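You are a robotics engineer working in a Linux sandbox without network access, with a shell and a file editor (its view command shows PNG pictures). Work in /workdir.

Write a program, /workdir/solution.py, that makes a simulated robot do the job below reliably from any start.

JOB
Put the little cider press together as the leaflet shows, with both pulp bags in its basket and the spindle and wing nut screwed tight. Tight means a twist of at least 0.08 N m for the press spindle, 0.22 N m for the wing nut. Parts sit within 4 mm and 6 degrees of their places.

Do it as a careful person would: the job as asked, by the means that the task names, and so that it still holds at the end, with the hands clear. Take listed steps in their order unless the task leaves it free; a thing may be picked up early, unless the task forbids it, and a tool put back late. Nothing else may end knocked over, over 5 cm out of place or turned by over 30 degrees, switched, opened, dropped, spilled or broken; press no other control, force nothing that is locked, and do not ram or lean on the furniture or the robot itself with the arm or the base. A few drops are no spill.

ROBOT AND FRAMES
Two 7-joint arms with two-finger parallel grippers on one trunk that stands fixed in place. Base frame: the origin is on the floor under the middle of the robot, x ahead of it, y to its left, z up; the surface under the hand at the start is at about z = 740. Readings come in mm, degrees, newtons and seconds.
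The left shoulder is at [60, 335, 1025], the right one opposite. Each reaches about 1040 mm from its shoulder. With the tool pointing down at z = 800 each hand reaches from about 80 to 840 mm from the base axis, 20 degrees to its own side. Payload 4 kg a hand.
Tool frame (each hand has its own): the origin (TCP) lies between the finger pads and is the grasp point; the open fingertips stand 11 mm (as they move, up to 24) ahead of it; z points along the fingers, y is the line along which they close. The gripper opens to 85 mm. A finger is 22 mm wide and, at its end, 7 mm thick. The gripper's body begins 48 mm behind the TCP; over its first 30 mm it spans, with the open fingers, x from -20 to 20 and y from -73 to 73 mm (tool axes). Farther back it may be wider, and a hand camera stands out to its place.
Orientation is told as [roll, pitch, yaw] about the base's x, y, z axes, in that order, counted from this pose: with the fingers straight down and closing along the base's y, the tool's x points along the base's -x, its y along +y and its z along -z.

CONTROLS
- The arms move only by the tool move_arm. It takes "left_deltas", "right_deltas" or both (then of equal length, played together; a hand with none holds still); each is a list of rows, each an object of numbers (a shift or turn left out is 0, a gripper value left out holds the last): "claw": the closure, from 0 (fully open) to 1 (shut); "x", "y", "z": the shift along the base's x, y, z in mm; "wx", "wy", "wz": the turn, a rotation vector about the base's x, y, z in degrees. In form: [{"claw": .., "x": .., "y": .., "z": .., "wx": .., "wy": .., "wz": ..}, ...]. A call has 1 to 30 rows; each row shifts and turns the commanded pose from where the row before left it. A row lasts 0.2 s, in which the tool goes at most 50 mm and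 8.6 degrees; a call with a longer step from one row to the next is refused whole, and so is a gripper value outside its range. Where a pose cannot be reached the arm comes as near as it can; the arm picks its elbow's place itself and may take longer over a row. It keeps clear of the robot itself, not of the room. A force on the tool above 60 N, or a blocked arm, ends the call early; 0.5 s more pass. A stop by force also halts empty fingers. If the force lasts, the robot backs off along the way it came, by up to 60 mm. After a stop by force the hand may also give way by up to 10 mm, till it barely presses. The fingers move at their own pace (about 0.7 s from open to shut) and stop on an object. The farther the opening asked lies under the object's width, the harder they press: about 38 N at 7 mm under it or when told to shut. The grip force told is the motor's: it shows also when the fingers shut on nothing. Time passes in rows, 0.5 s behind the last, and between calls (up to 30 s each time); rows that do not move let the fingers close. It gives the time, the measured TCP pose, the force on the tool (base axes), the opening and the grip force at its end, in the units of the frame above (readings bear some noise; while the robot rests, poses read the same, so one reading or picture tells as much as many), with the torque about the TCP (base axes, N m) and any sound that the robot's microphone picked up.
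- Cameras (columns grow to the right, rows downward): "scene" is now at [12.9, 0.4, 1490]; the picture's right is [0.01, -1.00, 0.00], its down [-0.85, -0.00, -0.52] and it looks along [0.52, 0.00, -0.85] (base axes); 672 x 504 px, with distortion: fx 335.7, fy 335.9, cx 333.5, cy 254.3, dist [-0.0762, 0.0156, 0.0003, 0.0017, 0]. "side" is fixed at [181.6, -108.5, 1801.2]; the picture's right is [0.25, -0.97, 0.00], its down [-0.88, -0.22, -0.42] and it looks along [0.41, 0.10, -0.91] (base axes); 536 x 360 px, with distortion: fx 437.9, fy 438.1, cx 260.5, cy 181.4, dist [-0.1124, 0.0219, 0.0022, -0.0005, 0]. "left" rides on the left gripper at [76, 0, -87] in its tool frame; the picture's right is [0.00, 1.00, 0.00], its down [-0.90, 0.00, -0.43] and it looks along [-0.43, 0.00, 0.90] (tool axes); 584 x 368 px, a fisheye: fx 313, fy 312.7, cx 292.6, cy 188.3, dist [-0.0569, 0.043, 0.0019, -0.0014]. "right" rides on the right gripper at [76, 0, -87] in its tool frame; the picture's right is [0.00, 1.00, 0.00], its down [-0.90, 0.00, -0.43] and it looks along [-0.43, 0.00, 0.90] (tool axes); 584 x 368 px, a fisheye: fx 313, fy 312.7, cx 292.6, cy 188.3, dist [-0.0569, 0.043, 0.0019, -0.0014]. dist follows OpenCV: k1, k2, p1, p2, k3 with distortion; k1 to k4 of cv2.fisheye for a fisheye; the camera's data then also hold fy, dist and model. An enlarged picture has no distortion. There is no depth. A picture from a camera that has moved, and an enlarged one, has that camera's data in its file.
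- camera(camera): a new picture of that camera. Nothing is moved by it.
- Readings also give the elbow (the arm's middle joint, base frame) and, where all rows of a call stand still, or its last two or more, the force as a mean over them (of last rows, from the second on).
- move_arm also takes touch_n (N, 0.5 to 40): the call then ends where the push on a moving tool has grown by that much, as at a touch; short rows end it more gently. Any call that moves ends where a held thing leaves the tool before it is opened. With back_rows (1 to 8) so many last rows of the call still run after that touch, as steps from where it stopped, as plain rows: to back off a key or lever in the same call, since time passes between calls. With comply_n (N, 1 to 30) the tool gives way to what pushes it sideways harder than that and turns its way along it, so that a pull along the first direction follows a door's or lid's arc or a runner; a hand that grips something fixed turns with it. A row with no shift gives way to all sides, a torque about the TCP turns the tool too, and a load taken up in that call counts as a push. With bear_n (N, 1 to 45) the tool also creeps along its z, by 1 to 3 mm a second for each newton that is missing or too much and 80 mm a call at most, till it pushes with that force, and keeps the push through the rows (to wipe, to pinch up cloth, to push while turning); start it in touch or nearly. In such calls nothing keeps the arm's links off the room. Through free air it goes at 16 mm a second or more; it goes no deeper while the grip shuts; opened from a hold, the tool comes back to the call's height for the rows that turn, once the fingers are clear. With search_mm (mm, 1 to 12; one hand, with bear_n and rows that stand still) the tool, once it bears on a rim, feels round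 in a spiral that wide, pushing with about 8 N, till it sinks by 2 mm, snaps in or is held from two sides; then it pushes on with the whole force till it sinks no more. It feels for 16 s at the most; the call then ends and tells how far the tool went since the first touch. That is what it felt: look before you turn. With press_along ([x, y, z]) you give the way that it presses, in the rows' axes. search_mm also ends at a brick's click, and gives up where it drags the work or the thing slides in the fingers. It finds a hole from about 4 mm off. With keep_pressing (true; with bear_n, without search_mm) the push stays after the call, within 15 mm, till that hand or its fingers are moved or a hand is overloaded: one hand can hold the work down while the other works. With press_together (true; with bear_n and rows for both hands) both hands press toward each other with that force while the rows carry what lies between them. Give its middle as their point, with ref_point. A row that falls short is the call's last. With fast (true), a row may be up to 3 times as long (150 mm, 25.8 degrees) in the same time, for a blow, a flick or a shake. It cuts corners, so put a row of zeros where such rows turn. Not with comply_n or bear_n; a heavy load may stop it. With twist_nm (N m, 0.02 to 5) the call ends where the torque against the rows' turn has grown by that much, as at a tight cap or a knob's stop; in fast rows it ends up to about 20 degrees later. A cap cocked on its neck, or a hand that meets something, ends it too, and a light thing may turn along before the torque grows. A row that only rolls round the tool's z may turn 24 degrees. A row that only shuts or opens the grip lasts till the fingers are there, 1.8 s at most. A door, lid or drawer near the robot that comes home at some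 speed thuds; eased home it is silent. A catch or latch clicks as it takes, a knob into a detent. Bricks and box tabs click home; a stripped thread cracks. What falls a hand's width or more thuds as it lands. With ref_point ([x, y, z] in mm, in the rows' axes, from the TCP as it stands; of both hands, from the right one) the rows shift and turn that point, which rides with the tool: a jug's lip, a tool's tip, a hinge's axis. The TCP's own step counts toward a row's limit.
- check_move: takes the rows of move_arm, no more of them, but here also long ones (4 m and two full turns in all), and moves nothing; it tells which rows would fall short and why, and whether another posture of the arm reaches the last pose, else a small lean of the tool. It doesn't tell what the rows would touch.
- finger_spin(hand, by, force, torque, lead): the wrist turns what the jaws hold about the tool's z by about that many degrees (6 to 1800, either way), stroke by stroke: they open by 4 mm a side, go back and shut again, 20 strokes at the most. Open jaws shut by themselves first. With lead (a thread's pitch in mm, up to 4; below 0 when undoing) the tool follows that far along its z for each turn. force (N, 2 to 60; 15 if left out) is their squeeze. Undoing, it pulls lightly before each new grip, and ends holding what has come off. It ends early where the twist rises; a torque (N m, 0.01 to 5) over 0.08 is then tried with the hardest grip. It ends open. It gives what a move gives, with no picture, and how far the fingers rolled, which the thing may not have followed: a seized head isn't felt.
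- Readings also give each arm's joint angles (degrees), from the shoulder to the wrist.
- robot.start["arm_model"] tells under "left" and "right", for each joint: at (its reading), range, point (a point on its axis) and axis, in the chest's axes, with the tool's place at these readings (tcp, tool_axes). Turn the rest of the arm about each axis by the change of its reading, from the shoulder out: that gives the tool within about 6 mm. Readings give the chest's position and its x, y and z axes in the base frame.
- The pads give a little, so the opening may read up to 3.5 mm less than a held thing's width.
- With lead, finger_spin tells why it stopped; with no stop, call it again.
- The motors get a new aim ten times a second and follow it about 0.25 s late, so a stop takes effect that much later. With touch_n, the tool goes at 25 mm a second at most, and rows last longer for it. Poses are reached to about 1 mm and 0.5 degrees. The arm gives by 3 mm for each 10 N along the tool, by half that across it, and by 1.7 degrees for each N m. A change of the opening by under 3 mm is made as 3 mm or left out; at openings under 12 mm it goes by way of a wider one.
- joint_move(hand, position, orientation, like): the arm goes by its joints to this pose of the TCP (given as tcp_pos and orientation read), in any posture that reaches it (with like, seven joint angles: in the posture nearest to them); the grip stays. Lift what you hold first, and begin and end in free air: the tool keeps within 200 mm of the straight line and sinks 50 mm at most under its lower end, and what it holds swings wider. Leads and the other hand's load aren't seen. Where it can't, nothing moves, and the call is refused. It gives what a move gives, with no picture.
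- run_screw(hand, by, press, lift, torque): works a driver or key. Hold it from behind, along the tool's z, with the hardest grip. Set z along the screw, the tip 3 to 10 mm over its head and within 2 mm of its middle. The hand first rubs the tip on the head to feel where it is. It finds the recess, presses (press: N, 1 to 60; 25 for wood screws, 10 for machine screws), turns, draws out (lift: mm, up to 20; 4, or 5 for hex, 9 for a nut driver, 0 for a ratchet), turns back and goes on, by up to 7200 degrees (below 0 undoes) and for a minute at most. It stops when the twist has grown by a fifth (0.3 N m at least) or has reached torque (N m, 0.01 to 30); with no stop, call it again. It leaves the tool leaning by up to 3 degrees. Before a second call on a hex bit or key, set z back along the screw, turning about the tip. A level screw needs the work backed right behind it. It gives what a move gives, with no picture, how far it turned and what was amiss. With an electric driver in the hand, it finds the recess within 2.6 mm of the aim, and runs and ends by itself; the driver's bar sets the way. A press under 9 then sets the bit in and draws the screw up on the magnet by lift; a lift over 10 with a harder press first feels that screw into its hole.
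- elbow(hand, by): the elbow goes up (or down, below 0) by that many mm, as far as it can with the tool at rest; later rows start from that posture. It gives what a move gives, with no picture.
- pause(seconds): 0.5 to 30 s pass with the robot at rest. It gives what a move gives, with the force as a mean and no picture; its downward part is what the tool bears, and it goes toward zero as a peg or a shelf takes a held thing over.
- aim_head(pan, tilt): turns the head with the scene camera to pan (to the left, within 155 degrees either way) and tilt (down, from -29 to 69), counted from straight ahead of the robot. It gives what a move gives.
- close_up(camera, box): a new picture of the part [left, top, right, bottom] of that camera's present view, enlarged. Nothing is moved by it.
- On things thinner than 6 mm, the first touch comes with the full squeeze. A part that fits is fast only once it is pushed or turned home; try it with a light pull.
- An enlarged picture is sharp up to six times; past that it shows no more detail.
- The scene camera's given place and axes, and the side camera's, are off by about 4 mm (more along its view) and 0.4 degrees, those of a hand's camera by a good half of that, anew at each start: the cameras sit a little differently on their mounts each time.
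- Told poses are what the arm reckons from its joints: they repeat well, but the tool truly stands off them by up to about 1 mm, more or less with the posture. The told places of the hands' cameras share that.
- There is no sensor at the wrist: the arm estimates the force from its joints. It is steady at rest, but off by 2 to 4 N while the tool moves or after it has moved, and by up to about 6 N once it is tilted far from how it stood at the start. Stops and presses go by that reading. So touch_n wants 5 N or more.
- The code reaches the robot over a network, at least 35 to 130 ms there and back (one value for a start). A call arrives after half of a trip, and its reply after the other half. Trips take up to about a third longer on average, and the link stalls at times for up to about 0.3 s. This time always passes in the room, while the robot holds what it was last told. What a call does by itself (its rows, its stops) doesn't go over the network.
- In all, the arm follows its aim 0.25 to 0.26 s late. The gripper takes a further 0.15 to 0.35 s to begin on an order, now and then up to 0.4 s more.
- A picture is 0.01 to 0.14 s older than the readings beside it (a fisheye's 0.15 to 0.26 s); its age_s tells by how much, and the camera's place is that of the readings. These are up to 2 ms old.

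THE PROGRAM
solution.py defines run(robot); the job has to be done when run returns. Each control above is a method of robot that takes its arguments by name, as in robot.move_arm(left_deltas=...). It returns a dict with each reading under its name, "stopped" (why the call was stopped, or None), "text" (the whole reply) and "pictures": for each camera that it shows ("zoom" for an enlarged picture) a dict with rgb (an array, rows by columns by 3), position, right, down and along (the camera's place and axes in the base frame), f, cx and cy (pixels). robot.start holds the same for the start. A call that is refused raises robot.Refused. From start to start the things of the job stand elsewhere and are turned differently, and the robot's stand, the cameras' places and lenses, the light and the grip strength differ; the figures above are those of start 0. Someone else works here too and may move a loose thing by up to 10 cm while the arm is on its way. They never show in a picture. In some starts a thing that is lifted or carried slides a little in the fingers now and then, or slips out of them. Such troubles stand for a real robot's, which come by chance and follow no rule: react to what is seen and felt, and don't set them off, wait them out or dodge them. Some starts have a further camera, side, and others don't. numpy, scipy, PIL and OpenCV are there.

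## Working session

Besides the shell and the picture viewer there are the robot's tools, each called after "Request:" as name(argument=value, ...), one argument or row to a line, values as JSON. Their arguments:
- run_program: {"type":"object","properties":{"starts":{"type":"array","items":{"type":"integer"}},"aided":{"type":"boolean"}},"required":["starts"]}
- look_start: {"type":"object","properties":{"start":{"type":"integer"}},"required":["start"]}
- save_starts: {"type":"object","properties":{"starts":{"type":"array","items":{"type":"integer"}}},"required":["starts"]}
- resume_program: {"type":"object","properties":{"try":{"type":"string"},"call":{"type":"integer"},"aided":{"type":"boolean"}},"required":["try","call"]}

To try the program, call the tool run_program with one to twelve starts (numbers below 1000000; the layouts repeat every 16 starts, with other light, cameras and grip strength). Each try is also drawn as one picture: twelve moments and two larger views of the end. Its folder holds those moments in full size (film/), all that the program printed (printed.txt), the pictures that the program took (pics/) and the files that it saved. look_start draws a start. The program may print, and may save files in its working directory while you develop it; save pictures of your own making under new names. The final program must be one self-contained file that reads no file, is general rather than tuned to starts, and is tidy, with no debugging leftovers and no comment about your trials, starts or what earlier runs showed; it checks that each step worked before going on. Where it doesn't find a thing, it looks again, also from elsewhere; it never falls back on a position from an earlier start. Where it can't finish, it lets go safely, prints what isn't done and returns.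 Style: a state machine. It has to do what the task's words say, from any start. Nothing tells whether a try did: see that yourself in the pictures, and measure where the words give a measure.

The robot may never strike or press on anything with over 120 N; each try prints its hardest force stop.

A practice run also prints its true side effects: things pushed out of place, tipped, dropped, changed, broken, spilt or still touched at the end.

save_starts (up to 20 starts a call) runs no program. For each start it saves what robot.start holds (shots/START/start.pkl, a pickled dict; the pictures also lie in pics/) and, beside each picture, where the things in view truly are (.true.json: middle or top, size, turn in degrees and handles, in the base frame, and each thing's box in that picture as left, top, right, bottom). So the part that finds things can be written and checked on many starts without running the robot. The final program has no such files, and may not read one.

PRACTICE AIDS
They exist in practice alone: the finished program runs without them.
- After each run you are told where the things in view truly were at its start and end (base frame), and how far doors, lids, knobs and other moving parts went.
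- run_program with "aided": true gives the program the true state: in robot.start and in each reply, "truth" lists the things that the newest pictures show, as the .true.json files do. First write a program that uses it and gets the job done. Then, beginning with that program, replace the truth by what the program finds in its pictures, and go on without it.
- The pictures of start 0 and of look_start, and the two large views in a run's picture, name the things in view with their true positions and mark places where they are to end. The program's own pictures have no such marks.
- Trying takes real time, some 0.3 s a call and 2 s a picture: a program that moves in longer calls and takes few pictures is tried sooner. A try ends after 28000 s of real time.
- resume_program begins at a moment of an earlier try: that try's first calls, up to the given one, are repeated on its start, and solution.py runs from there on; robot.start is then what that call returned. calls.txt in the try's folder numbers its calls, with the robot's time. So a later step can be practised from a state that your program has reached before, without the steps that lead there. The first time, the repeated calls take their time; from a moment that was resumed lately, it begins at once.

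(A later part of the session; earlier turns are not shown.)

```bash
cd /workdir && cat src/e_search.py src/f_bench.py
```

```text
# ---------------------------------------------------------------- finding things

WORK_AREA = rectangle(240, 960, -640, 640)
SURE = 1.0


def within(outline, point, margin=0.0):
    return cv2.pointPolygonTest(outline.astype(np.float32), (float(point[0]), float(point[1])), True) >= margin


def gap_to(things, points):
    """How near the points come to any of the things, up to 60 mm."""
    gaps = np.full(len(points), 60.0)
    for thing in things:
        close = np.flatnonzero(((points - thing.middle) ** 2).sum(1) < (thing.kind.radius + 60) ** 2)
        local = thing.pose.inverse()(points[close])
        beyond = np.maximum(thing.kind.corners.min(0) - local, local - thing.kind.corners.max(0)).max(1) > 40
        close, local = close[~beyond], local[~beyond]
        for prism in thing.kind.bulk if len(close) else ():
            gaps[close] = np.minimum(gaps[close], prism.distance(local))
    return gaps


class Search:
    """Looks in an enlarged picture for things that stand on a level, beside things that are known."""

    def __init__(self, view, level, known=()):
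        self.view, self.level, self.known = view, level, list(known)
        scale = view.pixels_per_mm(view.on_level(view.size / 2, level))
        self.small = view.reduced(min(1.0, 1.1 / scale))
        self.scale = scale * self.small.focal[0] / view.focal[0]
        self.covered = np.zeros(self.small.rgb.shape[:2], np.uint8)
        for prisms, pose in view.screens + [thing.body for thing in known]:
            self.covered |= self.small.silhouette(prisms, pose)

    def take(self, *things):
        """Counts more things as known."""
        for thing in things:
            self.known.append(thing)
            self.covered |= self.small.silhouette(*thing.body)

    def standing(self, kind, rest, middle, yaw):
        pose = Pose.at(yaw=yaw) * rest
        return pose.shifted(flat(middle - pose(kind.middle)) + UP * self.level)

    def paint(self, kind):
        margin = cv2.dilate(self.covered, np.ones((3, 3))) > 0
        return np.where(margin, 0, kind.paint(*self.small.colours())).astype(np.float32)

    def patches(self, kind, rest, paint):
        """The middles and sizes of the patches that have the kind's colour."""
        mask = cv2.morphologyEx((paint > 0.5).astype(np.uint8), cv2.MORPH_OPEN, np.ones((3, 3)))
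        boxes = cv2.connectedComponentsWithStats(mask)[2][1:]
        for x, y, width, height, area in sorted(boxes, key=lambda box: -box[4])[:30]:
            middle = self.small.on_level((x + width / 2, y + height / 2), self.level + rest(kind.middle)[2])
            whole = self.small.silhouette(kind.bulk, self.standing(kind, rest, middle, 0)).sum()
            if within(WORK_AREA, middle, -60) and area > 0.15 * whole:
                yield middle, max(width, height) / self.scale / 2

    def matches(self, kind, rest, paint, middle, reach, yaws):
        """For each yaw, where near the middle the silhouette covers the colour best, and how well."""
        anchor = self.small.project(middle)
        half, slack = int(kind.radius * self.scale * 1.4) + 8, int(reach * self.scale) + 1
        corner = np.round(anchor).astype(int) - half
        window = np.float32([[1, 0, slack - corner[0]], [0, 1, slack - corner[1]]]), (2 * (half + slack),) * 2
        colour = cv2.warpAffine(paint, *window)
        hopeful = cv2.warpAffine(paint + 0.4 * self.covered.astype(np.float32), *window, borderValue=0.4)
        for yaw in yaws:
            pose = self.standing(kind, rest, middle, yaw)
            inside = self.small.silhouette(kind.bulk, pose, corner, (2 * half, 2 * half))
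            ring = cv2.dilate(inside, np.ones((11, 11))) - cv2.dilate(inside, np.ones((3, 3)))
            scores = sum(weight * cv2.matchTemplate(image, mask.astype(np.float32), cv2.TM_CCORR) / max(mask.sum(), 1)
                         for weight, image, mask in ((1, hopeful, inside), (-0.8, colour, ring)))
            _, score, _, place = cv2.minMaxLoc(scores)
            yield pose.shifted(self.small.on_level(anchor + place - slack, middle[2]) - middle), score

    def dark_spots(self, height):
        """Where small dark spots lie on grey ground."""
        light, warm, _ = self.small.colours()
        dark = cv2.GaussianBlur(light, (0, 0), 12 * self.scale) - cv2.GaussianBlur(light, (0, 0), 2.5 * self.scale)
        dark[(self.covered > 0) | (cv2.GaussianBlur(warm, (0, 0), 4 * self.scale) > 0.15)] = 0
        rows, columns = np.nonzero((dark == cv2.dilate(dark, np.ones((21, 21)))) & (dark > 0.1))
        order = np.argsort(-dark[rows, columns])
        points = self.small.on_level(np.c_[columns, rows][order], self.level + height)
        return [point for point in points if within(WORK_AREA, point)][:30]

    def guesses(self, kind, rest, near, yaws):
        if kind.paint is None:
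            points = self.dark_spots(kind.middle[2])
            points = points if near is None else [near] + [p for p in points if norm(p - near) < 40]
            return [(self.standing(kind, rest, point, 0), 0.45) for point in points]
        paint, guesses = self.paint(kind), []
        for middle, reach in self.patches(kind, rest, paint) if near is None else [(near, 22)]:
            guesses += sorted(self.matches(kind, rest, paint, middle, reach, yaws), key=lambda g: -g[1])[:4]
        return [guess for guess in sorted(guesses, key=lambda g: -g[1])[:8] if guess[1] > 0.3]

    def leaflet(self):
        """The leaflet's foot is a long straight step from the table to bright paper. Gives its pose, if any."""
        light, covered = self.small.colours()[0], self.covered.astype(np.float32)
        grid = np.moveaxis(np.mgrid[520:1080:3, -600:750:3, 0:1].astype(float), 0, -1)[:, :, 0]
        feet = [(None, -np.inf)]
        for yaw in np.arange(-21, 22, 1.5):
            points = Pose.at(z=self.level, yaw=yaw)(grid)
            pixels = self.small.project(points)
            tone = sample(light, pixels)
            behind, before = np.roll(tone, -2, 0), np.roll(tone, 2, 0)
            step = ramp(behind - before, 0.05, 0.25) * ramp(behind, -0.1, 0.1) * (before > -2.5)
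            step = np.where(sample(covered, pixels) > 0, 0.5, step).astype(np.float32)[2:-2]
            shares, points = 1.6 * cv2.blur(step, (140, 1)) - 0.7 * cv2.blur(step, (164, 1)), points[2:-2]
            scores = np.where(shares > 0.6, shares - points[..., 0] / 1000, -np.inf)
            place = np.unravel_index(scores.argmax(), scores.shape)
            feet.append((Pose.at(*points[place], yaw) * LEAFLET.rest, scores[place]))
        return best(feet)[0]

    def find(self, kind, near=None, yaws=None, rest=None, shunned=()):
        """The best sighting of a kind, away from the shunned points, and its score, which is 2 if flawless."""
        rest = rest or kind.rest
        yaws = np.arange(0, max(kind.period, 1), 12) if yaws is None else yaws
        view = copy.copy(self.view)
        view.screens = view.screens + [thing.body for thing in self.known]
        reaches = (5, 3, 2) if self.small.size[0] > 0.7 * view.size[0] else (5, 3, 1.5, 0.8)
        sightings = [(None, 0.0)]
        for guess, score in self.guesses(kind, rest, near, yaws):
            pose, share = fit([view], kind.shape, guess, (6, 6, 0, 0, 0, 8 * bool(kind.period)), reaches)
            thing = Thing(kind, pose)
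            overlap = (gap_to(self.known, pose(kind.skin)) < 2).mean()
            if within(WORK_AREA, thing.middle) and all(norm(thing.middle - point) > 20 for point in shunned):
                sightings.append((thing, score + share - 3 * max(overlap - 0.03, 0)))
        return best(sightings)


def match_pan(view, pose, depths=(0,)):
    """The pan's pose by its rim and sockets, from a guess that may be 20 mm and 20 degrees off."""
    rough = fit([view], RIM, pose, (20, 20, 0, 0, 0, 0), (22, 14, 8, 5), vec(0, 0, 1))[0]
    spreads = (6, 6, 8 * (len(depths) > 1), 0, 0, 8)
    fits = []
    for start, yaw, depth in itertools.product((rough, pose), (0, -9, 9, -18, 18), depths):
        guess = start.shifted(depth * unit(view.eye - start.p)) * Pose.at(yaw=yaw)
        fits.append(fit([view], SOCKETS, guess, spreads, (5, 3, 1.5, 0.8), RED))
        if fits[-1][1] > 0.85:
            break
    return best(fits)


def face_spout(views, pose):
    """The pan's pose, turned by whole sockets so that its spout lies where the views show red."""
    def redness(guess):
        points = guess([(x, y, 44) for x in (-12, 0, 12) for y in (-103, -108, -113)])
        paints = [red_paint(*np.moveaxis(sample(np.dstack(view.colours()), view.project(points)), 1, 0))[view.shows(points)]
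                  for view in views]
        return np.concatenate(paints + [[0.3]]).mean()

    return max((pose * Pose.at(yaw=45 * k) for k in range(8)), key=redness)


def adjust_mount(sightings, pan, pan_spreads):
    """How a hand's camera truly sits, and the pan's pose, from views of its sockets."""
    edges = [Edges(view, SOCKETS, pose, 0.8, RED) for view, pose in sightings]
    spreads = np.r_[5, 5, 15, 1, 1, 1, pan_spreads]

    def misses(step):
        return np.concatenate([e.misses(pan.nudged(step[6:]), e.view.told.nudged(step[:6])) * e.weights for e in edges])

    rough = solve(misses, spreads, 3.0)
    step = rough + solve(lambda more: misses(rough + more), spreads, 0.3)
    if np.median(np.abs(misses(step))) > 0.6:
        raise Trouble("the views of the pan do not agree")
    return step[:6], pan.nudged(step[6:])


# ---------------------------------------------------------------- what stands on the table

LOOSE_KINDS = (BAG, HOOP, BOARD, BLOCK, NUT, WASHER)
PARKED_HAND = Kind("parked hand", [Prism(circle(115, 12), 0, 700)], None, 0)
NEAR = 12.0


class Bench:
    """The things on the table and the seats that they are to fill."""

    def __init__(self):
        self.level = 740.0
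        self.steps = leaflet_steps()
        self.things, self.shunned = [], []
        self.pan = self.area = self.overview = None

    def of(self, kind):
        return [thing for thing in self.things if thing.kind is kind]

    def on(self, carrier):
        return [thing for thing in self.things if thing.carrier is carrier]

    def standing(self, but=None):
        """All things that no hand holds."""
        return [thing for thing in self.things if thing is not but and not isinstance(thing.carrier, Arm)]

    def screens(self, but=None):
        return [thing.body for thing in self.standing(but) if thing is not self.pan]

    def spare(self, kind):
        return [thing for thing in self.of(kind) if not thing.seat]

    def open_seats(self):
        """The seats that are still empty, step by step."""
        filled = [thing.seat for thing in self.things]
        steps = [[seat for seat in step if seat not in filled] for step in self.steps]
        return [step for step in steps if step]

    def lacks(self, kind):
        """How many things of a kind have yet to be found."""
        return max(sum(seat.kind is kind for step in self.steps for seat in step), 1) - len(self.of(kind))

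    def looks(self, kind):
        """A kind as it now looks, which for the rack depends on the staves in it."""
        if kind is not RACK:
            return kind
        return stocked_rack([stave.local for stave in self.on(self.of(RACK)[0])] if self.of(RACK) else RACK_SLOTS)

    def add(self, kind, pose):
        thing = Thing(kind, pose)
        stock = {RACK: [(STAVE, slot) for slot in RACK_SLOTS], HOLDER: [(SPINDLE, IN_HOLDER)]}.get(kind, [])
        self.things += [thing] + [Thing(part, pose * place, thing) for part, place in stock]
        self.pan = thing if kind is PAN else self.pan
        return thing

    def discover(self, search, kind):
        """Looks for the things of a kind that have yet to be found. Gives whether one was."""
        lacking = self.lacks(kind)
        for _ in range(lacking):
            shunned = [point for sort, point in self.shunned if sort is kind]
            found, score = search.find(self.looks(kind), shunned=shunned)
            if score < SURE:
                break
            thing = self.add(kind, found.pose)
            search.take(thing, *self.on(thing))
        return self.lacks(kind) < lacking

    def follow(self, search, thing):
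        """Looks whether the pan, the rack or the holder has been moved."""
        looks = self.looks(thing.kind)
        found, score = search.find(looks, near=thing.pose(looks.middle), yaws=[thing.pose.yaw])
        if score < SURE or norm(found.pose.p - thing.pose.p) > 10:
            found, score = best([(found, score), search.find(looks)])
            if score >= SURE:
                turn_by = wrap(found.pose.yaw - thing.pose.yaw, looks.period)
                thing.put(Pose.at(*found.pose.p, thing.pose.yaw + turn_by))

    def survey(self, view):
        """Brings all places up to date from a picture of the whole table."""
        self.overview = view
        self.things = [thing for thing in self.things if thing.carrier or thing.kind not in LOOSE_KINDS]
        search = Search(view, self.level)
        for kind in (PAN, RACK, BAG, LEAFLET, HOLDER) + LOOSE_KINDS[1:]:
            for thing in self.of(kind) if kind not in LOOSE_KINDS else ():
                if kind is PAN or self.on(thing):
                    self.follow(search, thing)
                search.take(thing, *self.on(thing))
            if kind is not LEAFLET:
                self.discover(search, kind)
            elif self.lacks(kind) and (pose := search.leaflet()):
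                search.take(self.add(kind, pose))
        corners = [thing.corners[:, :2] for thing in self.standing() if thing.kind is not LEAFLET]
        if corners and self.area is None:
            self.area = cv2.convexHull(np.vstack(corners).astype(np.float32))[:, 0]

    def room(self, arm, points, but=None):
        """How near these points of an arm come to any thing or to the other, parked hand."""
        parked = Thing(PARKED_HAND, Pose.at(arm.home.p[0], -arm.home.p[1], self.level))
        return float(gap_to(self.standing(but) + [parked], points).min())

    def route(self, arm, goal, opening):
        """Three legs, up, across and down, each a list of stances with the room around the hand there."""
        before, after = arm.outline(arm.opening), arm.outline(opening)
        outlines = (before, np.vstack([before, after]), after)
        for height in (135, 175, 220, 265):
            tops = [end.shifted(UP * max(self.level + height - end.pose(outlines[1])[:, 2].min(), 0))
                    for end in (arm.goal, goal)]
            legs = [[arm.eased(stance) for stance in [a] + a.steps(b, 28, 7.5)]
                    for a, b in itertools.pairwise([arm.goal, *tops, goal])]
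            if all(arm.reaches(stance) for leg in legs for stance in leg):
                up, across, down = ([(stance, self.room(arm, stance.pose(outline))) for stance in leg]
                                    for leg, outline in zip(legs, outlines))
                if min(room for _, room in across) >= NEAR and min(room for _, room in down) > 0:
                    return up, across, down
        return None

    def free_spots(self, part):
        """Places where a part could be set down, the best first: among the other things, or on bare table beside them."""
        radius = np.linalg.norm((part.kind.corners - part.kind.middle)[:, :2], axis=1).max()
        grid = np.mgrid[260:900:20, -500:500:20].reshape(2, -1).T
        spots = np.array([vec(*p, self.level) for p in grid if within(self.area, p, -25)])
        rings = spots[:, None] + np.vstack([around(UP * 4, share * radius, 40) for share in (0.3, 0.7, 1)])
        gaps = gap_to(self.standing(part), rings.reshape(-1, 3)).reshape(rings.shape[:2]).min(1)
        clutter = self.overview.clutter(spots, radius + 15)
        costs = 100 * clutter - np.minimum(gaps, 45) + np.linalg.norm(spots - part.middle, axis=1) / 40
        for kind, point in self.shunned:
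            costs += 50 * (kind is None) * (np.linalg.norm(spots - point, axis=1) < 2 * radius)
        return [spots[i] for i in np.argsort(costs)
                if gaps[i] > 8 and (clutter[i] < 0.04 or within(self.area, spots[i], radius - 10))]


# ---------------------------------------------------------------- choosing a grip

@dataclass
class Plan:
    """An arm takes a part with the tool at a pose in the part's frame.

    With a seat, the goal is the part's pose in the pan's frame; without, it is a spot on the table.
    """
    arm: Arm
    part: Thing
    grip: Grip
    tool: Pose
    goal: Pose = None
    seat: Seat = None
    cost: float = 0.0

    @property
    def pick(self):
        return self.arm.stance_for(self.part.pose * self.tool)

    def over(self, rise):
        """The stance in which the fingertips stand so far above the part."""
        pick = self.pick
        return self.arm.eased(pick.shifted(UP * (rise + self.part.corners[:, 2].max() - pick.p[2] + 22)))


def strain(arm, stance, roll=175):
    """Grows as a stance nears the arm's limits."""
    return abs(arm.roll(stance) - roll) / 120 + max(arm.stretch(stance) - 690, 0) / 15


def grasps(bench, arm, part, grips, lean, ignored=None):
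    """The ways in which an arm can take a part; with lean, the hand may lean to reach it."""
    for grip in grips:
        stance = upright = arm.stance_for(part.pose * grip.tool)
        if lean:
            stance = arm.eased(upright, spare=9)
            fingers = hand_skin(round(grip.width))
            stance = stance.shifted(UP * (upright.pose(fingers)[:, 2].min() - stance.pose(fingers)[:, 2].min()))
        plan = Plan(arm, part, grip, part.pose.inverse() * stance.pose)
        if not arm.reaches(stance, 6) or not (lean or arm.reaches(stance.shifted(UP * part.kind.lift))):
            continue
        hand = stance.pose(hand_skin(round(grip.opening)))
        room = bench.room(arm, hand, ignored or part)
        if room > (0.5 if part.carrier else 3) and gap_to([part], hand).min() > 1.5 and norm(stance.lean) < 28:
            sideways = abs(stance.lean @ stance.pose.R[:, 0])
            plan.cost = strain(arm, stance) + max(18 - room, 0) / 3 + norm(stance.lean) / 8 + sideways / 3
            yield plan


def direct_plan(bench, arm, parts, seat, ignored=None):
    """The best way for an arm to take one of the parts straight to the seat, if there is one."""
    kind, pan, plans = seat.kind, bench.pan.pose, []
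    neighbours = [thing.local.p for thing in bench.on(bench.pan) if kind is STAVE]
    roll = 175 + 100 * arm.side * (kind is NUT)
    for part in parts:
        for plan, yaw in itertools.product(grasps(bench, arm, part, kind.grips, False, ignored), kind.turns):
            goal = seat.pose * Pose.at(yaw=yaw)
            tool = goal.shifted(UP * seat.release) * plan.tool
            put = arm.stance_for(pan * tool)
            if arm.reaches(put, 6) and arm.reaches(put.shifted(UP * min(seat.hover - seat.release, 40))):
                blind = sum(norm(flat(p - (tool * CAMERA).p)) < 55 for p in neighbours)
                cost = plan.cost + strain(arm, put, roll) + abs(put.yaw - plan.pick.yaw) / 200 + 3 * blind
                plans.append((Plan(arm, part, plan.grip, plan.tool, goal, seat, cost), put))
    for plan, put in sorted(plans, key=lambda pair: pair[0].cost):
        if bench.room(arm, put.shifted(UP * 3).pose(hand_skin(round(plan.grip.opening))), ignored or plan.part) > 0.3:
            return plan
    return None


def relay_plan(bench, arms, builder, parts, seat):
    """A way to set one of the parts down where the builder can take it to the seat, if there is one."""
    kind = seat.kind
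    plans = [plan for arm in arms for part in parts
             for plan in grasps(bench, arm, part, kind.spare_grips + kind.grips, True)]
    for plan in sorted(plans, key=lambda plan: plan.cost)[:12]:
        arm, hand = plan.arm, hand_skin(round(plan.grip.opening))
        spots = [spot for spot in bench.free_spots(plan.part)
                 if all(norm(flat(spot - a.shoulder)) < 680 for a in (arm, builder))]
        for spot in spots[:25]:
            choices = []
            for yaw in ALL_ROUND:
                goal = Pose.at(*spot, yaw) * Pose(-flat(kind.middle))
                put = arm.stance_for(goal * plan.tool)
                room = bench.room(arm, put.pose(hand), plan.part) if arm.reaches(put, 15) else 0
                onward = room > 6 and direct_plan(bench, builder, [Thing(kind, goal)], seat, plan.part)
                if onward:
                    cost = onward.cost + strain(arm, put) + max(18 - room, 0) / 3 + abs(put.yaw - plan.pick.yaw) / 200
                    choices.append(Plan(arm, plan.part, plan.grip, plan.tool, goal, None, cost))
            if choices:
                return min(choices, key=lambda choice: choice.cost)
    return None
```

```bash
cd /workdir && cat src/g_job.py
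```

```text
# ---------------------------------------------------------------- the job

SPINDLE_TWIST, NUT_TWIST, THREAD_LEAD = 0.15, 0.32, 2.0
EASY_REACH, LONGEST_PULL = 628.0, 46.0
MOST_TROUBLES, MOST_STATES = 8, 500


class State(enum.Enum):
    SURVEY = "looks over the table"
    SEEK = "looks for a missing thing with the hands' cameras"
    CALIBRATE = "learns how the cameras sit"
    PULL_PAN = "draws the pan within easy reach"
    FIND_PAN = "takes a close look at the pan"
    CHOOSE = "chooses the next part and the way to take it"
    PICK = "takes the part"
    SET_DOWN = "sets the part down within the builder's reach"
    SEAT = "puts the part into its seat"
    SCREW_SPINDLE = "screws the spindle tight"
    SCREW_NUT = "screws the wing nut tight"
    CHECK = "looks how the part sits"
    RECOVER = "gets clear after trouble"
    GIVE_UP = "lets go safely"
    FINISH = "takes the hands away"
    END = "has ended"


class Job:
    """The state machine. Each state is a method that gives the next state."""

    def __init__(self, robot):
        self.link = Link(robot)
        self.arms = [Arm(self.link, name) for name in ("left", "right")]
        self.bench = Bench()
        self.builder = self.plan = self.origin = self.trouble = None
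        self.scene_shift = np.zeros(3)
        self.pan_is_sure = self.survey_is_fresh = False
        self.troubles = 0

    def run(self, state=State.SURVEY):
        for count in range(MOST_STATES):
            if state is State.END:
                return
            try:
                state = getattr(self, state.name.lower())()
            except Trouble as trouble:
                print(f"Trouble while the robot {state.value}: {trouble}.")
                state = self.after(trouble, state)
            if count == MOST_STATES - 10 and state is not State.END:
                state = State.GIVE_UP

    def after(self, trouble, state):
        self.trouble, self.troubles = trouble, self.troubles + 1
        for arm in self.arms:
            if arm.load and isinstance(trouble, Lost):
                self.bench.things.remove(arm.load)
                arm.load = None
        if state is State.FINISH:
            return State.END
        if state is State.GIVE_UP:
            return State.FINISH
        return State.RECOVER if self.troubles <= MOST_TROUBLES else State.GIVE_UP

    # ------------------------------------------------------------ moving about

    def travel(self, arm, goal, opening=None):
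        """Takes the hand over all things to the goal, slowly wherever it comes near one."""
        for other in self.arms:
            if other is not arm and goal is not arm.home:
                self.park(other)
        opening = arm.opening if opening is None else opening
        legs = self.bench.route(arm, goal, opening)
        if not legs:
            raise Trouble(f"the {arm.name} hand has no free way")
        for leg in legs:
            if leg is legs[1] and abs(opening - arm.opening) > 2:
                arm.set_opening(opening)
            steps = [(b, min(room_a, room_b) < NEAR) for (a, room_a), (b, room_b) in itertools.pairwise(leg)
                     if norm(a.p - b.p) + a.angle_to(b) > 0.2]
            for near, stretch in itertools.groupby(steps, key=lambda step: step[1]):
                stances = [stance for stance, _ in stretch]
                if not near:
                    arm.move(*stances)
                elif not arm.feel(*stances, force=10):
                    raise Trouble(f"the {arm.name} hand touched something on its way")

    def park(self, arm):
        if norm(arm.pose.p - arm.home.p) > 10:
            self.travel(arm, arm.home)

    def rise(self, arm, by, force=15.0):
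        """Lifts the hand slowly."""
        if not arm.feel(*map(arm.eased, arm.goal.steps(arm.goal.shifted(UP * by), 20, 8)), force=force):
            raise Trouble(f"the {arm.name} hand is held back")

    def let_go(self, arm, carrier=None):
        """Opens the fingers and lifts them over the part."""
        part, pose, arm.load = arm.load, arm.load.pose, None
        part.put(pose, carrier)
        arm.set_opening(arm.grip.opening)
        self.rise(arm, part.corners[:, 2].max() - arm.pose.p[2] + 30)

    # ------------------------------------------------------------ looking

    def overview(self):
        """A sharp picture of the whole work area from the head."""
        self.link.call("aim_head", pan=0, tilt=52)
        whole = View(self.link.call("camera", camera="scene")["pictures"]["scene"])
        pixels = whole.project([(*corner, self.bench.level + z) for corner in WORK_AREA for z in (0, 130)])
        columns, rows = (np.linspace(pixels[:, i].min(), pixels[:, i].max(), count) for i, count in ((0, 4), (1, 3)))
        view = View(mosaic([self.link.enlarge("scene", whole, np.array([xs, ys]).T + [[-5], [5]])
                            for ys in itertools.pairwise(rows) for xs in itertools.pairwise(columns)]))
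        view.frame = view.frame.shifted(self.scene_shift)
        return view

    def look_from_above(self, arm, point, radius, distance, rolls=(60, 130, 200, 270), but=None):
        """A picture of the place round a point, from the first of these rolls that the hand can get to."""
        for roll in rolls:
            stance = arm.facing(point, distance, roll)
            if self.bench.route(arm, stance, arm.opening) and self.bench.room(arm, stance.pose(arm.outline(arm.opening))) > 20:
                self.travel(arm, stance)
                view = arm.look(around(point, radius), self.bench.screens(but))
                view.screens += [arm.load.body] if arm.load else []
                return view
        return None

    def sight(self, arm, part):
        """Finds out just where the part stands that the hand is over."""
        bench = self.bench
        sought = part.carrier if part.carrier in bench.of(RACK) + bench.of(HOLDER) else part
        if sought.carrier is None:
            looks = bench.looks(sought.kind)
            others = [thing for thing in bench.standing(sought) if thing.carrier is not sought]
            view = arm.look(np.vstack([around(corner, 30) for corner in sought.pose(looks.corners)]))
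            yaws = sought.pose.yaw + np.array([0, -10, 10, -20, 20][:5 if looks.period else 1])
            found, score = Search(view, bench.level, others).find(looks, near=sought.pose(looks.middle), yaws=yaws)
            if score < SURE:
                bench.shunned += [(sought.kind, sought.middle)] * (self.survey_is_fresh and self.troubles > 0)
                raise Trouble(f"the {sought.kind.name} is not where it was seen")
            sought.put(found.pose)
        if part.carrier:
            view = arm.look(np.vstack([around(corner, 12) for corner in part.corners]), bench.screens(part))
            pose, share = fit([view], part.kind.shape, part.pose, (2, 2, 0, 0.5, 0.5, 1), (3, 1.5, 0.8))
            if share < 0.3:
                bench.things.remove(part)
                raise Trouble(f"the {part.kind.name} is not where it was")
            part.put(pose, part.carrier)

    def look_at_load(self, arm, other_holds=()):
        """Finds out how the part lies in the fingers, where it may have slid."""
        load = arm.load
        view = arm.look(np.vstack([around(corner, 12, -12) for corner in load.corners]), self.bench.screens())

        def attempt(hold, spreads, reaches):
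            return fit([view], load.kind.shape, view.tool * hold, spreads, reaches, pivot=view.tool * Pose.at(z=15))

        pose, share = attempt(load.local, (1, 0.3, 0.5, 0.5, 1, 0.5), (2, 1.2, 0.7))
        if share < 0.75:
            slid = [load.local.turned_about(vec(0, 0, 15), (0, tilt, 0)).shifted(UP * down)
                    for down in (0, 4, 9) for tilt in (0, -6, 6)]
            loose = best(attempt(hold, (4, 0.7, 4, 2, 5, 2), (4, 2, 1.2, 0.7)) for hold in [*slid, *other_holds])
            pose, share = loose if loose[1] > share + 0.12 else (pose, share)
        load.put(pose, arm)
        return share

    def look_at_pan(self, arm):
        """Makes sure from beside the load that the pan stands where it did."""
        pan = self.bench.pan
        view = arm.look(around(pan.pose(vec(0, 0, PAN_FLOOR)), 100), self.bench.screens() + [arm.load.body])
        pose, share = fit([view], SOCKETS, pan.pose, (2, 2, 0, 0, 0, 1), (2.5, 1.2, 0.7), RED)
        if share > 0.55:
            pan.put(pose)
        elif fit([view], RIM, pan.pose, (1, 1, 0, 0, 0, 0), (2.5, 1.5))[1] < 0.25:
            raise Trouble("the pan is not where it was")

    # ------------------------------------------------------------ states: getting ready

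    def onward(self):
        """The state that follows once the table has been looked at."""
        if not self.bench.pan:
            return State.SEEK
        if not self.builder:
            return State.CALIBRATE
        if not self.pan_is_sure:
            return State.FIND_PAN
        if self.plan and self.plan.arm.load:
            return State.SEAT if self.plan.seat else State.SET_DOWN
        return State.CHOOSE

    def survey(self):
        for arm in self.arms:
            self.park(arm)
        before = self.bench.pan and self.bench.pan.pose
        self.bench.survey(self.overview())
        self.pan_is_sure &= bool(before) and self.bench.pan.pose is before
        self.survey_is_fresh = True
        return self.onward()

    def seek(self):
        bench = self.bench
        kind = bench.open_seats()[0][0].kind if bench.pan else PAN
        source = {STAVE: RACK, SPINDLE: HOLDER}.get(kind, kind)
        kind = source if bench.lacks(source) else kind
        points = [vec(x, y, bench.level) for y in (-90, -350, 170, 430) for x in (720, 450)]
        for point in points:
            arm = min(self.arms, key=lambda arm: norm(point - arm.shoulder))
            view = self.look_from_above(arm, point, 190, 400, (30, 90, 150))
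            if view and bench.discover(Search(view, bench.level, bench.standing()), kind):
                return self.onward()
        bench.shunned.clear()
        raise Trouble(f"no {kind.name} is to be seen")

    def pan_sightings(self, arm, viewpoints):
        """Views of the sockets, each with the pan's pose as it shows there."""
        pan, sightings = self.bench.pan, []
        for distance, rolls in viewpoints:
            view = self.look_from_above(arm, pan.pose(vec(0, 0, PAN_TOP)), 125, distance, rolls)
            pose, share = match_pan(view, pan.pose, (0, 8, -8)) if view else (None, 0)
            if share > 0.65:
                sightings.append((view, pose))
        if len(sightings) < 0.6 * len(viewpoints):
            raise Trouble("the pan is not where it was seen")
        return sightings

    def touch_pan_floor(self, arm, middle, yaw):
        """Lowers the shut fingers onto the floor between the sockets. Gives the floor's height."""
        stance = arm.stance_for(Stance(flat(middle) + UP * (self.bench.level + PAN_FLOOR + 24), yaw).pose)
        self.travel(arm, arm.eased(stance.shifted(UP * 35)), 0)
        arm.feel(arm.eased(stance.shifted(UP * 6)))
        if arm.feel(arm.eased(stance.shifted(-UP * 12)), force=6, pace=1.5) or arm.pose.p[2] > stance.p[2] + 10:
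            raise Trouble("the pan's floor is not where it seemed")
        return arm.pose(vec(0, 0, 24))[2]

    def calibrate(self):
        bench, seen = self.bench, self.bench.pan.pose
        builder, helper = sorted(self.arms, key=lambda arm: norm((bench.of(RACK) + [bench.pan])[0].pose.p - arm.shoulder))
        sightings = self.pan_sightings(builder, [(260, (40, 70)), (180, (110, 130)), (250, (180, 200)),
                                                 (180, (250, 230)), (230, (320, 290))])
        middle = np.mean([pose.p for _, pose in sightings], 0)
        bench.level = self.touch_pan_floor(builder, middle, bearing(middle - builder.shoulder) + 175) - PAN_FLOOR
        self.rise(builder, 30)
        guess = Pose.at(*middle[:2], bench.level, sightings[0][1].yaw)
        sightings = [(view, pose * Pose.at(yaw=45 * round(wrap(guess.yaw - pose.yaw) / 45))) for view, pose in sightings]
        builder.mount, pose = adjust_mount(sightings, guess, (20, 20, 0, 0, 0, 10))
        pose = face_spout([view for view, _ in sightings], pose)
        shift = flat(pose.p - seen.p)
        if norm(shift) > 25:
            raise Trouble("the pan has been moved")
        self.scene_shift = self.scene_shift + shift
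        bench.overview.frame = bench.overview.frame.shifted(shift)
        for thing in bench.on(None):
            thing.put(thing.pose.shifted(pose.p - seen.p))
        bench.pan.put(pose)
        sightings = self.pan_sightings(helper, [(270, (30, 60)), (200, (100, 70)), (240, (190, 150))])
        helper.mount, _ = adjust_mount(sightings, pose, (0.5, 0.5, 0.3, 0, 0, 0.2))
        self.builder, self.pan_is_sure = builder, True
        return State.PULL_PAN

    def pull_pan(self):
        bench, arm, pan = self.bench, self.builder, self.bench.pan
        span = flat(arm.shoulder - pan.pose.p)
        distance = min(norm(span) - EASY_REACH, LONGEST_PULL)
        if distance < 4:
            return State.CHOOSE
        ways = [heading(bearing(span) + angle) for angle in (0, 15, -15, 30, -30)]
        way = max(ways, key=lambda way: min(bench.room(arm, pan.pose.shifted(way * distance)(PAN.skin), pan), 15))
        self.touch_pan_floor(arm, pan.pose.p, bearing(way) + 90)
        self.rise(arm, 4)
        arm.feel(arm.goal.shifted(way * (39 + distance)), force=40)
        pulled = (arm.pose.p - pan.pose.p) @ way - 39
        arm.move(arm.goal.shifted(-way * 20))
        self.rise(arm, 35)
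        pan.put(pan.pose.shifted(way * max(pulled, 0)))
        return State.FIND_PAN

    def find_pan(self):
        pan = self.bench.pan
        for rolls in ((130, 60), (270, 200)):
            view = self.look_from_above(self.builder, pan.pose(vec(0, 0, PAN_TOP)), 125, 330 + 130 * bool(self.builder.load), rolls)
            pose, share = match_pan(view, pan.pose) if view else (None, 0)
            if share > 0.55:
                pan.put(pose)
                self.pan_is_sure = True
                return self.onward()
        raise Trouble("the pan is not where it was seen")

    # ------------------------------------------------------------ states: fetching a part

    def choose(self):
        bench, builder = self.bench, self.builder
        if not bench.open_seats():
            return State.FINISH
        seat = max(bench.open_seats()[0], key=lambda seat: norm(bench.pan.pose(seat.pose.p) - builder.shoulder))
        parts = bench.spare(seat.kind)
        if not parts:
            return State.SEEK if self.survey_is_fresh else State.SURVEY
        self.plan = direct_plan(bench, builder, parts, seat) or relay_plan(bench, self.arms, builder, parts, seat)
        if not self.plan:
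            raise Trouble(f"no hand can take the {seat.kind.name}")
        return State.PICK

    def pick(self):
        plan = self.plan
        arm, part, grip, before = plan.arm, plan.part, plan.grip, plan.pick
        self.travel(arm, plan.over(45), grip.opening)
        self.sight(arm, part)
        if norm(plan.pick.p - before.p) > 12 or plan.pick.angle_to(before) > 10:
            return State.CHOOSE
        self.survey_is_fresh = False
        arm.settle(plan.over(30), 0.8)
        if not arm.feel(plan.over(0), plan.pick):
            raise Trouble(f"the fingers met something beside the {part.kind.name}")
        arm.set_opening(0)
        if abs(arm.opening - grip.width) > 4:
            arm.set_opening(grip.opening)
            raise Trouble(f"the fingers did not get the {part.kind.name}")
        self.origin, hold = part.pose, arm.pose.inverse() * part.pose
        part.put(arm.pose * grip.centred(hold), arm)
        arm.load, arm.grip = part, grip
        self.rise(arm, part.kind.lift, force=30)
        self.look_at_load(arm, [hold])
        return State.SEAT if plan.seat else State.SET_DOWN

    def lay(self, arm, pose):
        """Takes the load to a pose and lowers it till it touches. Gives how high above the pose it then is."""
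        def holding(rise):
            return arm.eased(arm.stance_for(pose.shifted(UP * rise) * arm.load.local.inverse()))

        self.travel(arm, holding(arm.load.kind.lift + 5))
        self.look_at_load(arm)
        arm.feel(holding(4), force=7)
        arm.feel(holding(-4), force=5, pace=2)
        return arm.load.pose.p[2] - pose.p[2]

    def set_down(self):
        arm, part, goal = self.plan.arm, self.plan.part, self.plan.goal
        if self.lay(arm, goal) > 4:
            self.bench.shunned.append((None, goal(part.kind.middle)))
            self.rise(arm, 20)
            self.lay(arm, self.origin)
            self.let_go(arm)
            raise Trouble(f"something lies where the {part.kind.name} was to go")
        self.let_go(arm)
        part.put(goal)
        return State.CHOOSE

    # ------------------------------------------------------------ states: putting it together

    def over_seat(self, rise, aside=(0, 0, 0)):
        """The stance that holds the load so far above its seat."""
        arm, pose = self.plan.arm, self.bench.pan.pose * self.plan.goal.shifted(UP * rise + aside)
        return arm.eased(arm.stance_for(pose * arm.load.local.inverse()))

    def offset(self):
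        """From the seat to the part."""
        return self.plan.part.pose.p - self.bench.pan.pose(self.plan.goal.p)

    def aim(self):
        """Brings the load right over its seat."""
        arm, seat = self.plan.arm, self.plan.seat
        for _ in range(3):
            self.look_at_load(arm)
            self.look_at_pan(arm)
            miss = norm(flat(self.offset()))
            if miss > 3 and not arm.feel(self.over_seat(seat.hover)):
                raise Trouble(f"the {seat.kind.name} met something over its seat")
            arm.settle(self.over_seat(seat.hover), 0.3)
            if miss < 1.2:
                return

    def lower(self, force):
        """Lowers the load into its seat, feeling round if it stays on a rim. Gives whether it got there."""
        arm, seat = self.plan.arm, self.plan.seat
        highest = seat.release + 4.5
        if seat.kind is SPINDLE:
            beside = 12 * unit(flat(arm.shoulder - arm.pose.p))
            arm.feel(self.over_seat(seat.release + 8, beside), force=6)
            arm.feel(self.over_seat(seat.release - 8, beside), force=6, pace=1.5)
            highest = self.offset()[2] - 1.2
            self.rise(arm, 5)
            arm.settle(self.over_seat(highest + 5), 0.3)
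        stances = [self.over_seat(rise) for rise in np.linspace(self.offset()[2], seat.release + 3, 4)[1:]]
        if arm.feel(*stances, force=6):
            arm.feel(self.over_seat(seat.release - 5 * (seat.kind is not BAG)), force=6, pace=1.5)
        if self.offset()[2] > highest:
            arm.bear(force, search_mm=3)
        return self.offset()[2] <= highest

    def seat(self):
        arm, seat = self.plan.arm, self.plan.seat
        self.travel(arm, self.over_seat(seat.hover, seat.aside))
        for force in (10, 16, 25):
            self.aim()
            if self.lower(force):
                break
            self.rise(arm, seat.hover - self.offset()[2], force=30)
        else:
            raise Trouble(f"the {seat.kind.name} does not go into its seat")
        if seat.kind in (SPINDLE, NUT):
            return State.SCREW_SPINDLE if seat.kind is SPINDLE else State.SCREW_NUT
        if seat.kind is STAVE:
            arm.bear(force)
        self.let_go(arm, self.bench.pan)
        return State.CHECK

    def screw_spindle(self):
        arm, spindle = self.plan.arm, self.plan.part
        spindle.put(self.bench.pan.pose * self.plan.goal, self.bench.pan)
        arm.load = None
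        for _ in range(7):
            reply = self.link.call("finger_spin", hand=arm.name, by=720, force=20, torque=SPINDLE_TWIST, lead=THREAD_LEAD)
            arm.goal = arm.stance
            if reply["stopped"]:
                break
        self.rise(arm, 45)
        if "twist" not in (reply["stopped"] or ""):
            raise Trouble("the spindle does not get tight")
        return State.CHECK

    def turn_nut(self, arm, nut):
        """One stroke, as far as the wrist rolls. Gives whether the twist ended it."""
        roll = arm.roll(arm.stance)
        angle = min(roll - 60 if arm.side > 0 else 286 - roll, 232)
        rows = [{"wz": -8.0}] * max(int(angle / 8), 1)
        return not arm.play(rows, bear_n=7, twist_nm=NUT_TWIST)

    def screw_nut(self):
        arm, nut, grip, pan = self.plan.arm, self.plan.part, self.plan.grip, self.bench.pan
        for _ in range(40):
            stopped = self.turn_nut(arm, nut)
            self.let_go(arm, pan)
            if stopped and self.offset()[2] < 3:
                return State.CHECK
            arm.move(Stance(arm.goal.p, arm.goal.yaw + 180))
            view = arm.look(around(nut.pose.p, 60, 35))
            pose, share = fit([view], NUT.shape, nut.pose, (0.7, 0.7, 1.5, 0, 0, 3), (3, 1.5, 0.8))
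            nut.put(Pose.at(*pose.p, pose.yaw + 180), pan)
            stance = Stance.of(nut.pose * grip.tool, arm.goal.yaw)
            arm.settle(stance.at_height(arm.goal.p[2]))
            if not arm.feel(stance):
                raise Trouble("the fingers met the wing nut")
            arm.set_opening(0)
            nut.put(nut.pose, arm)
            arm.load = nut
        raise Trouble("the wing nut does not get tight")

    def check(self):
        bench, plan = self.bench, self.plan
        arm, part, seat = plan.arm, plan.part, plan.seat
        place = bench.pan.pose * plan.goal
        part.put(place, bench.pan)
        arm.move(arm.eased(arm.goal.shifted(UP * 35)))
        view = arm.look(np.vstack([around(corner, 15) for corner in part.corners]), bench.screens(part))
        pose, share = fit([view], part.kind.shape, place, (3, 3, 2, 1, 1, 5 * bool(part.kind.period)))
        part.seat, self.troubles = seat, 0
        return State.CHOOSE if any(seat.kind is step[0].kind for step in bench.open_seats()) else State.SURVEY

    # ------------------------------------------------------------ states: trouble and the end

    def recover(self):
        self.pan_is_sure = False
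        for arm in self.arms:
            arm.goal = arm.stance
            if norm(arm.pose.p - arm.home.p) > 10:
                arm.feel(arm.eased(arm.goal.shifted(UP * 30)), force=25)
        return State.SURVEY

    def give_up(self):
        for arm in self.arms:
            if arm.load:
                self.lay(arm, self.origin)
                self.let_go(arm)
        return State.FINISH

    def finish(self):
        missing = [seat.kind.name for step in self.bench.open_seats() for seat in step]
        print("Not done: " + ", ".join(missing) + "." if missing else "The press is put together.")
        for arm in self.arms:
            self.park(arm)
        return State.END


def run(robot):
    Job(robot).run()
```

```bash
cd /workdir && cat dev/wrap.py dev/dbg.py dev/mk.sh dev/vis.py dev/m.py; ls runs | tail -20; nproc; free -g
```

```text
# ======== dev wrapper
import time as _time, io as _io, base64 as _b64, sys as _sys
KINDS={k.name:k for k in (PAN,LEAFLET,RACK,HOLDER,STAVE,HOOP,SPINDLE,BAG,BOARD,BLOCK,WASHER,NUT)}
_n={'calls':0,'pic':0,'t0':_time.time()}
def _dump(job,state):
    class P(_pk.Pickler):
        def persistent_id(s,o):
            if isinstance(o,Kind): return ('K',o.name)
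            if isinstance(o,Link): return ('L',)
            if isinstance(o,View): return ('V',)
            if isinstance(o,type) and o.__name__ in globals() and o.__module__==Pose.__module__: return ('C',o.__name__)
    def enc(o,memo):
        if id(o) in memo: return ('ref',memo[id(o)])
        if isinstance(o,Kind): return ('K',o.name)
        if isinstance(o,Link): return ('L',)
        if isinstance(o,(View,Exception)): return None
        if isinstance(o,list): return ('list',[enc(x,memo) for x in o])
        if isinstance(o,tuple): return ('tuple',[enc(x,memo) for x in o])
        if isinstance(o,(Job,Bench,Arm,Thing,Pose,Stance,Plan,Seat,Grip)):
            memo[id(o)]=n=len(memo); return ('obj',n,type(o).__name__,{k:enc(v,memo) for k,v in o.__dict__.items() if k!='lens'})
        return ('raw',o)
    _pk.dump((state.name,enc(job,{})),open('st%04d_%s.pk'%(_n['calls'],state.name),'wb'))
def _load(data,link):
    name,tree=_pk.loads(data); memo={}
    def dec(t):
        if t is None: return None
        k=t[0]
        if k=='ref': return memo[t[1]]
        if k=='K': return KINDS[t[1]]
        if k=='L': return link
        if k=='list': return [dec(x) for x in t[1]]
        if k=='tuple': return tuple(dec(x) for x in t[1])
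        if k=='raw': return t[1]
        c=globals()[t[2]]; o=memo[t[1]]=c.__new__(c)
        for a,v in t[3].items(): o.__dict__[a]=dec(v)
        return o
    return State[name],dec(tree)
def _rel(a,b):
    e=a.inverse()*b; return '%s %s'%(rnd(e.p),rnd(turn_vector(e.R)))
def instrument():
    watchdog(90)
    inner=Link.call
    def call(self,name,**a):
        if _time.time()-_n['t0']>LIMIT_S: print('TIME LIMIT'); raise SystemExit
        _n['calls']+=1; r=inner(self,name,**a)
        ex=[e for e in extra(self) if e and ('sound' in e.lower() or 'rolled' in e or 'felt' in e or 'since' in e or 'left the' in e)]
        if r.get('stopped') or ex:
            h='left' if 'left_deltas' in a or a.get('hand')=='left' else 'right'
            print('      #%d stop[%s] %s F%s T%s z%.1f %s'%(_n['calls'],h[0],str(r.get('stopped'))[:50],r.get(h+'_wrist_force'),r.get(h+'_wrist_torque'),r[h+'_tcp_pos'][2],str(ex)[:200] if ex else ''))
        return r
    Link.call=call
    g=globals(); fit0=fit; last={}
    def fit_(views,prisms,pose,*a,**k):
        r=fit0(views,prisms,pose,*a,**k); fn=_sys._getframe(1).f_code.co_name
        if fn in('sight','look_at_pan','check','screw_nut') or fn.startswith(('judge','look_at_seated')):
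            print('      #%d %s %s q%.2f'%(_n['calls'],fn,_rel(pose,r[0]),r[1])); keep('v%04d_%s'%(_n['calls'],fn),views[0],(prisms,r[0]))
        if fn=='attempt': last['v']=views[0]; last.setdefault('q',[]).append(round(r[1],2))
        return r
    g['fit']=fit_
    lal=Job.look_at_load
    def look_at_load(self,arm,*a):
        b=arm.load.local; last.clear(); q=lal(self,arm,*a); v=last['v']
        print('      #%d load %s q%s tried%s'%(_n['calls'],_rel(b,arm.load.local),q and round(q,2),(last['q'][0],max(last['q'])))); keep('v%04d_load'%_n['calls'],v,(arm.load.kind.shape,v.tool*arm.load.local)); return q
    Job.look_at_load=look_at_load
    find0=Search.find
    def find(self,kind,**k):
        t,s=find0(self,kind,**k)
        if hasattr(self.view,'tool'):
            print('      #%d find %s %.2f %s'%(_n['calls'],kind.name,s,t and ps(t.pose))); keep('v%04d_find'%_n['calls'],self.view,*([(kind.shape,t.pose)] if t else []))
        else: last.setdefault('sv',[]).append('%s %.2f'%(kind.name[-6:],s))
        return t,s
    Search.find=find
    sv=Bench.survey
    def survey(self,view):
        last['sv']=[]; sv(self,view); print('      survey',', '.join(last['sv'])); keep('v%04d_survey'%_n['calls'],view,*[(t.kind.shape,t.pose) for t in self.things])
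    Bench.survey=survey
    mp=match_pan
    def match_pan_(view,pose,*a):
        p,q=mp(view,pose,*a); print('      #%d pan %s q%.2f'%(_n['calls'],ps(p),q)); keep('v%04d_pan'%_n['calls'],view,(SOCKETS,p)); return p,q
    g['match_pan']=match_pan_
    for st in State:
        if st is State.END: continue
        def make(st,f):
            def w(self):
                _dump(self,st); P=self.plan
                if st is not State.CHOOSE: print('#%d t%.0f r%.0f %s %s'%(_n['calls'],self.link.readings['t'],_time.time()-_n['t0'],st.name,'%s %s %s'%(P.part.kind.name,P.arm.name,ps(P.part.pose)) if P and st is State.PICK else ''),flush=True)
                if st.name==STOP_AT[0] and STOP_AT[1](self): return State.END
                r=f(self)
                if st is State.CALIBRATE: print('      level %.1f pan %s shift %s mounts %s'%(self.bench.level,ps(self.bench.pan.pose),rnd(self.scene_shift),[rnd(a.mount,2) for a in self.arms]))
                return r
            return w
        setattr(Job,st.name.lower(),make(st,getattr(Job,st.name.lower())))
    lo=Job.lower
    def lower(self,force):
        r=lo(self,force); print('      lower',r,rnd(self.offset())); return r
    Job.lower=lower
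LIMIT_S=5400; STOP_AT=(None,None); RESUME=None
def run(robot):
    instrument()
    if RESUME:
        st=dict(robot.start); st.update(robot.pause(seconds=0.5)); pics={}
        for c in ('left','right'): pics.update(robot.camera(camera=c)['pictures'])
        st['pictures']=pics; _n['calls']=RESUME[0]+3
        class RB:
            start=st; Refused=robot.Refused
            def __getattr__(s,n): return getattr(robot,n)
        fresh=Job(RB()); state,job=_load(_b64.b64decode(RESUME[1]),fresh.link)
        for o,f in [(job,fresh),(job.bench,fresh.bench)]+list(zip(job.arms,fresh.arms)):
            for k,v in f.__dict__.items(): o.__dict__.setdefault(k,v)
        if state is not State.SURVEY: job.bench.overview=job.overview()
        job.run(state)
    else: job=Job(robot); job.run()
    print('pan',job.bench.pan and ps(job.bench.pan.pose),'calls',_n['calls'],'t',job.link.readings['t'],'real %.0f'%(_time.time()-_n['t0']))

import pickle as _pk
def ps(p): return '(%.1f %.1f %.1f yaw %.1f tilt %.1f)'%(*p.p,p.yaw,p.tilt)
def rnd(x,n=1): return np.round(np.array(x,float),n).tolist()
def draw(view,prisms,pose,im=None,col=(0,255,0)):
    if im is None: im=view.rgb[:,:,::-1].copy()
    P,_,_=contour(prisms,pose,view.eye); P=pose(P); P=P[view.shows(P)]
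    for u in view.project(P): cv2.circle(im,tuple(np.round(u*16).astype(int)),12,col,-1,cv2.LINE_AA,4)
    return im
def keep(name,view,*bodies):
    im=view.rgb[:,:,::-1].copy()
    for (pr,po),c in zip(bodies,[(0,255,0),(255,255,0),(255,0,255),(0,255,255)]*9): draw(view,pr,po,im,c)
    cv2.imwrite(name+'.png',im)
    d=dict(view.__dict__); d['cache']={}
    def enc(x):
        if isinstance(x,Pose): return ('P',x.p,x.R)
        if isinstance(x,Prism): return ('Q',x.__dict__)
        if isinstance(x,(list,tuple)): return [enc(y) for y in x]
        return x
    _pk.dump(({k:enc(v) for k,v in d.items()},enc(bodies)),open(name+'.vw','wb'))
def tr(link,name,near):
    t=[t for t in link.readings.get('truth',[]) if name in t['name']]
    if not t: return None
    t=min(t,key=lambda t:np.linalg.norm(np.array(t['centre'])-near)); return t['centre'],t['yaw'],t['tilt']
def extra(link): return [l for l in link.readings['text'].split('\n') if not l.startswith(('left_','right_','chest','head','t:','left joints','right joints'))]
def watchdog(cpu_seconds=60):
    """Ends a practice run whose program computes that long without calling the robot."""
    import threading,time,os,sys,traceback
    main=threading.get_ident(); state={'t':time.process_time()}
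    def loop():
        while True:
            time.sleep(5)
            if time.process_time()-state['t']>cpu_seconds:
                print('WATCHDOG',''.join(traceback.format_stack(sys._current_frames()[main])),flush=True)
                import ctypes; ctypes.pythonapi.PyThreadState_SetAsyncExc(ctypes.c_ulong(main),ctypes.py_object(SystemExit)); time.sleep(10); os._exit(3)
    threading.Thread(target=loop,daemon=True).start()
    inner=Link.call
    def call(self,name,**a):
        state['t']=time.process_time()
        return inner(self,name,**a)
    Link.call=call
#!/bin/bash
# usage: mk.sh [statefile] [extra python line]
cd /workdir; cat src/[a-z]_*.py dev/dbg.py dev/wrap.py > solution.py
if [ -n "$1" ]; then n=$(basename $1 | cut -c3-6 | sed 's/^0*//'); echo "RESUME=($n,'$(base64 -w0 $1)')" >> solution.py; echo "resume at call $n"; fi
[ -n "$2" ] && echo "$2" >> solution.py
python3 -m pyflakes solution.py 2>/dev/null | head; python3 -c "import solution"
import sys,pickle,glob
for f in sorted(glob.glob('/workdir/src/[a-z]_*.py')): exec(compile(open(f).read(),f,'exec'))
def load(f): return pickle.load(open(f,'rb'))
def draw(view,prisms,pose,im=None,col=(0,255,0),sc=1):
    if im is None: im=cv2.resize(view.rgb[:,:,::-1],None,fx=sc,fy=sc,interpolation=cv2.INTER_CUBIC).copy()
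    P,_,_=contour(prisms,pose,view.eye); P=pose(P); P=P[view.shows(P)]
    for u in view.project(P): cv2.circle(im,tuple(np.round(((u+.5)*sc-.5)*16).astype(int)),14,col,-1,cv2.LINE_AA,4)
    return im
def ps(p): return '(%.1f %.1f %.1f yaw %.1f tilt %.1f)'%(*p.p,p.yaw,p.tilt)
def ortho(v,pose,z,half,sc,gain=1.,grid=10):
    n=int(2*half*sc); g=(np.arange(n)+.5)/sc-half; u,w=np.meshgrid(g,-g)
    im=sample(v.rgb,v.project(pose(np.dstack([u,w,np.full_like(u,z)]))))[:,:,::-1]
    im=np.clip(im*float(gain),0,255).astype(np.uint8).copy()
    if grid:
        for x in np.arange(-int(half//grid)*grid,half,grid):
            for y in np.arange(-int(half//grid)*grid,half,grid): cv2.circle(im,(int((x+half)*sc),int((half-y)*sc)),1 if (x and y) else 2,(0,255,0),-1)
    return im
def tri(obs):
    A=np.zeros((3,3));b=np.zeros(3)
    for v,uv in obs:
        d=unit(v.on_level(uv,v.eye[2]-100)-v.eye); M=np.eye(3)-np.outer(d,d); A+=M;b+=M@v.eye
    return np.round(np.linalg.solve(A,b),1)
def loadvw(f):
    d,bodies=pickle.load(open(f,'rb'))
    def dec(x):
        if isinstance(x,tuple) and len(x)==3 and isinstance(x[0],str) and x[0]=='P': return Pose(x[1],x[2])
        if isinstance(x,tuple) and len(x)==2 and isinstance(x[0],str) and x[0]=='Q':
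            q=Prism.__new__(Prism); q.__dict__.update(x[1]); return q
        if isinstance(x,list): return [dec(y) for y in x]
        return x
    v=View.__new__(View); v.__dict__.update({k:dec(x) for k,x in d.items()})
    return v,dec(bodies)
def rnd(x,n=1): return np.round(np.array(x,float),n).tolist()
import json
def truth(s):
    out=[]
    for t in json.load(open(f'/workdir/shots/{s%16}/pics/000_scene.true.json'))['things']:
        n=[k for k in ('pan','stave','hoop','bag','board','block') if k in t['name']][0]
        p=Pose.at(t['centre'][0],t['centre'][1],t['foot_top_z'][0],t['yaw']+(90 if n=='stave' else 0))
        if n=='pan': p=p*Pose.at(0,12)
        if n=='board': p=p*Pose.at(-24)
        out.append((n,p))
    return out
import sys,cv2,numpy as np
"""m.py out cols size files..."""
out,cols,size=sys.argv[1],int(sys.argv[2]),int(sys.argv[3]); ims=[]
for f in sys.argv[4:]:
    im=cv2.imread(f); k=size/max(im.shape[:2]); im=cv2.resize(im,None,fx=k,fy=k,interpolation=cv2.INTER_AREA); c=np.zeros((size,size,3),np.uint8); c[:im.shape[0],:im.shape[1]]=im[:size,:size]
    cv2.putText(c,'/'.join(f.split('/')[-2:]).replace('start','s')[4:-4],(3,14),0,.5,(0,255,255),1); ims.append(c)
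ims+=[np.zeros_like(ims[0])]*(-len(ims)%cols)
cv2.imwrite(out,np.vstack([np.hstack(ims[i:i+cols]) for i in range(0,len(ims),cols)]))
016_start8
017_start8
018_start8
019_start8
020_start8
021_start8
022_start16
022_start17
022_start18
022_start19
022_start21
022_start22
022_start23
022_start25
022_start26
022_start27
022_start30
022_start31
023_start2
023_start8
2
               total        used        free      shared  buff/cache   available
Mem:               3           0           3           0           0           3
Swap:              0           0           0
```

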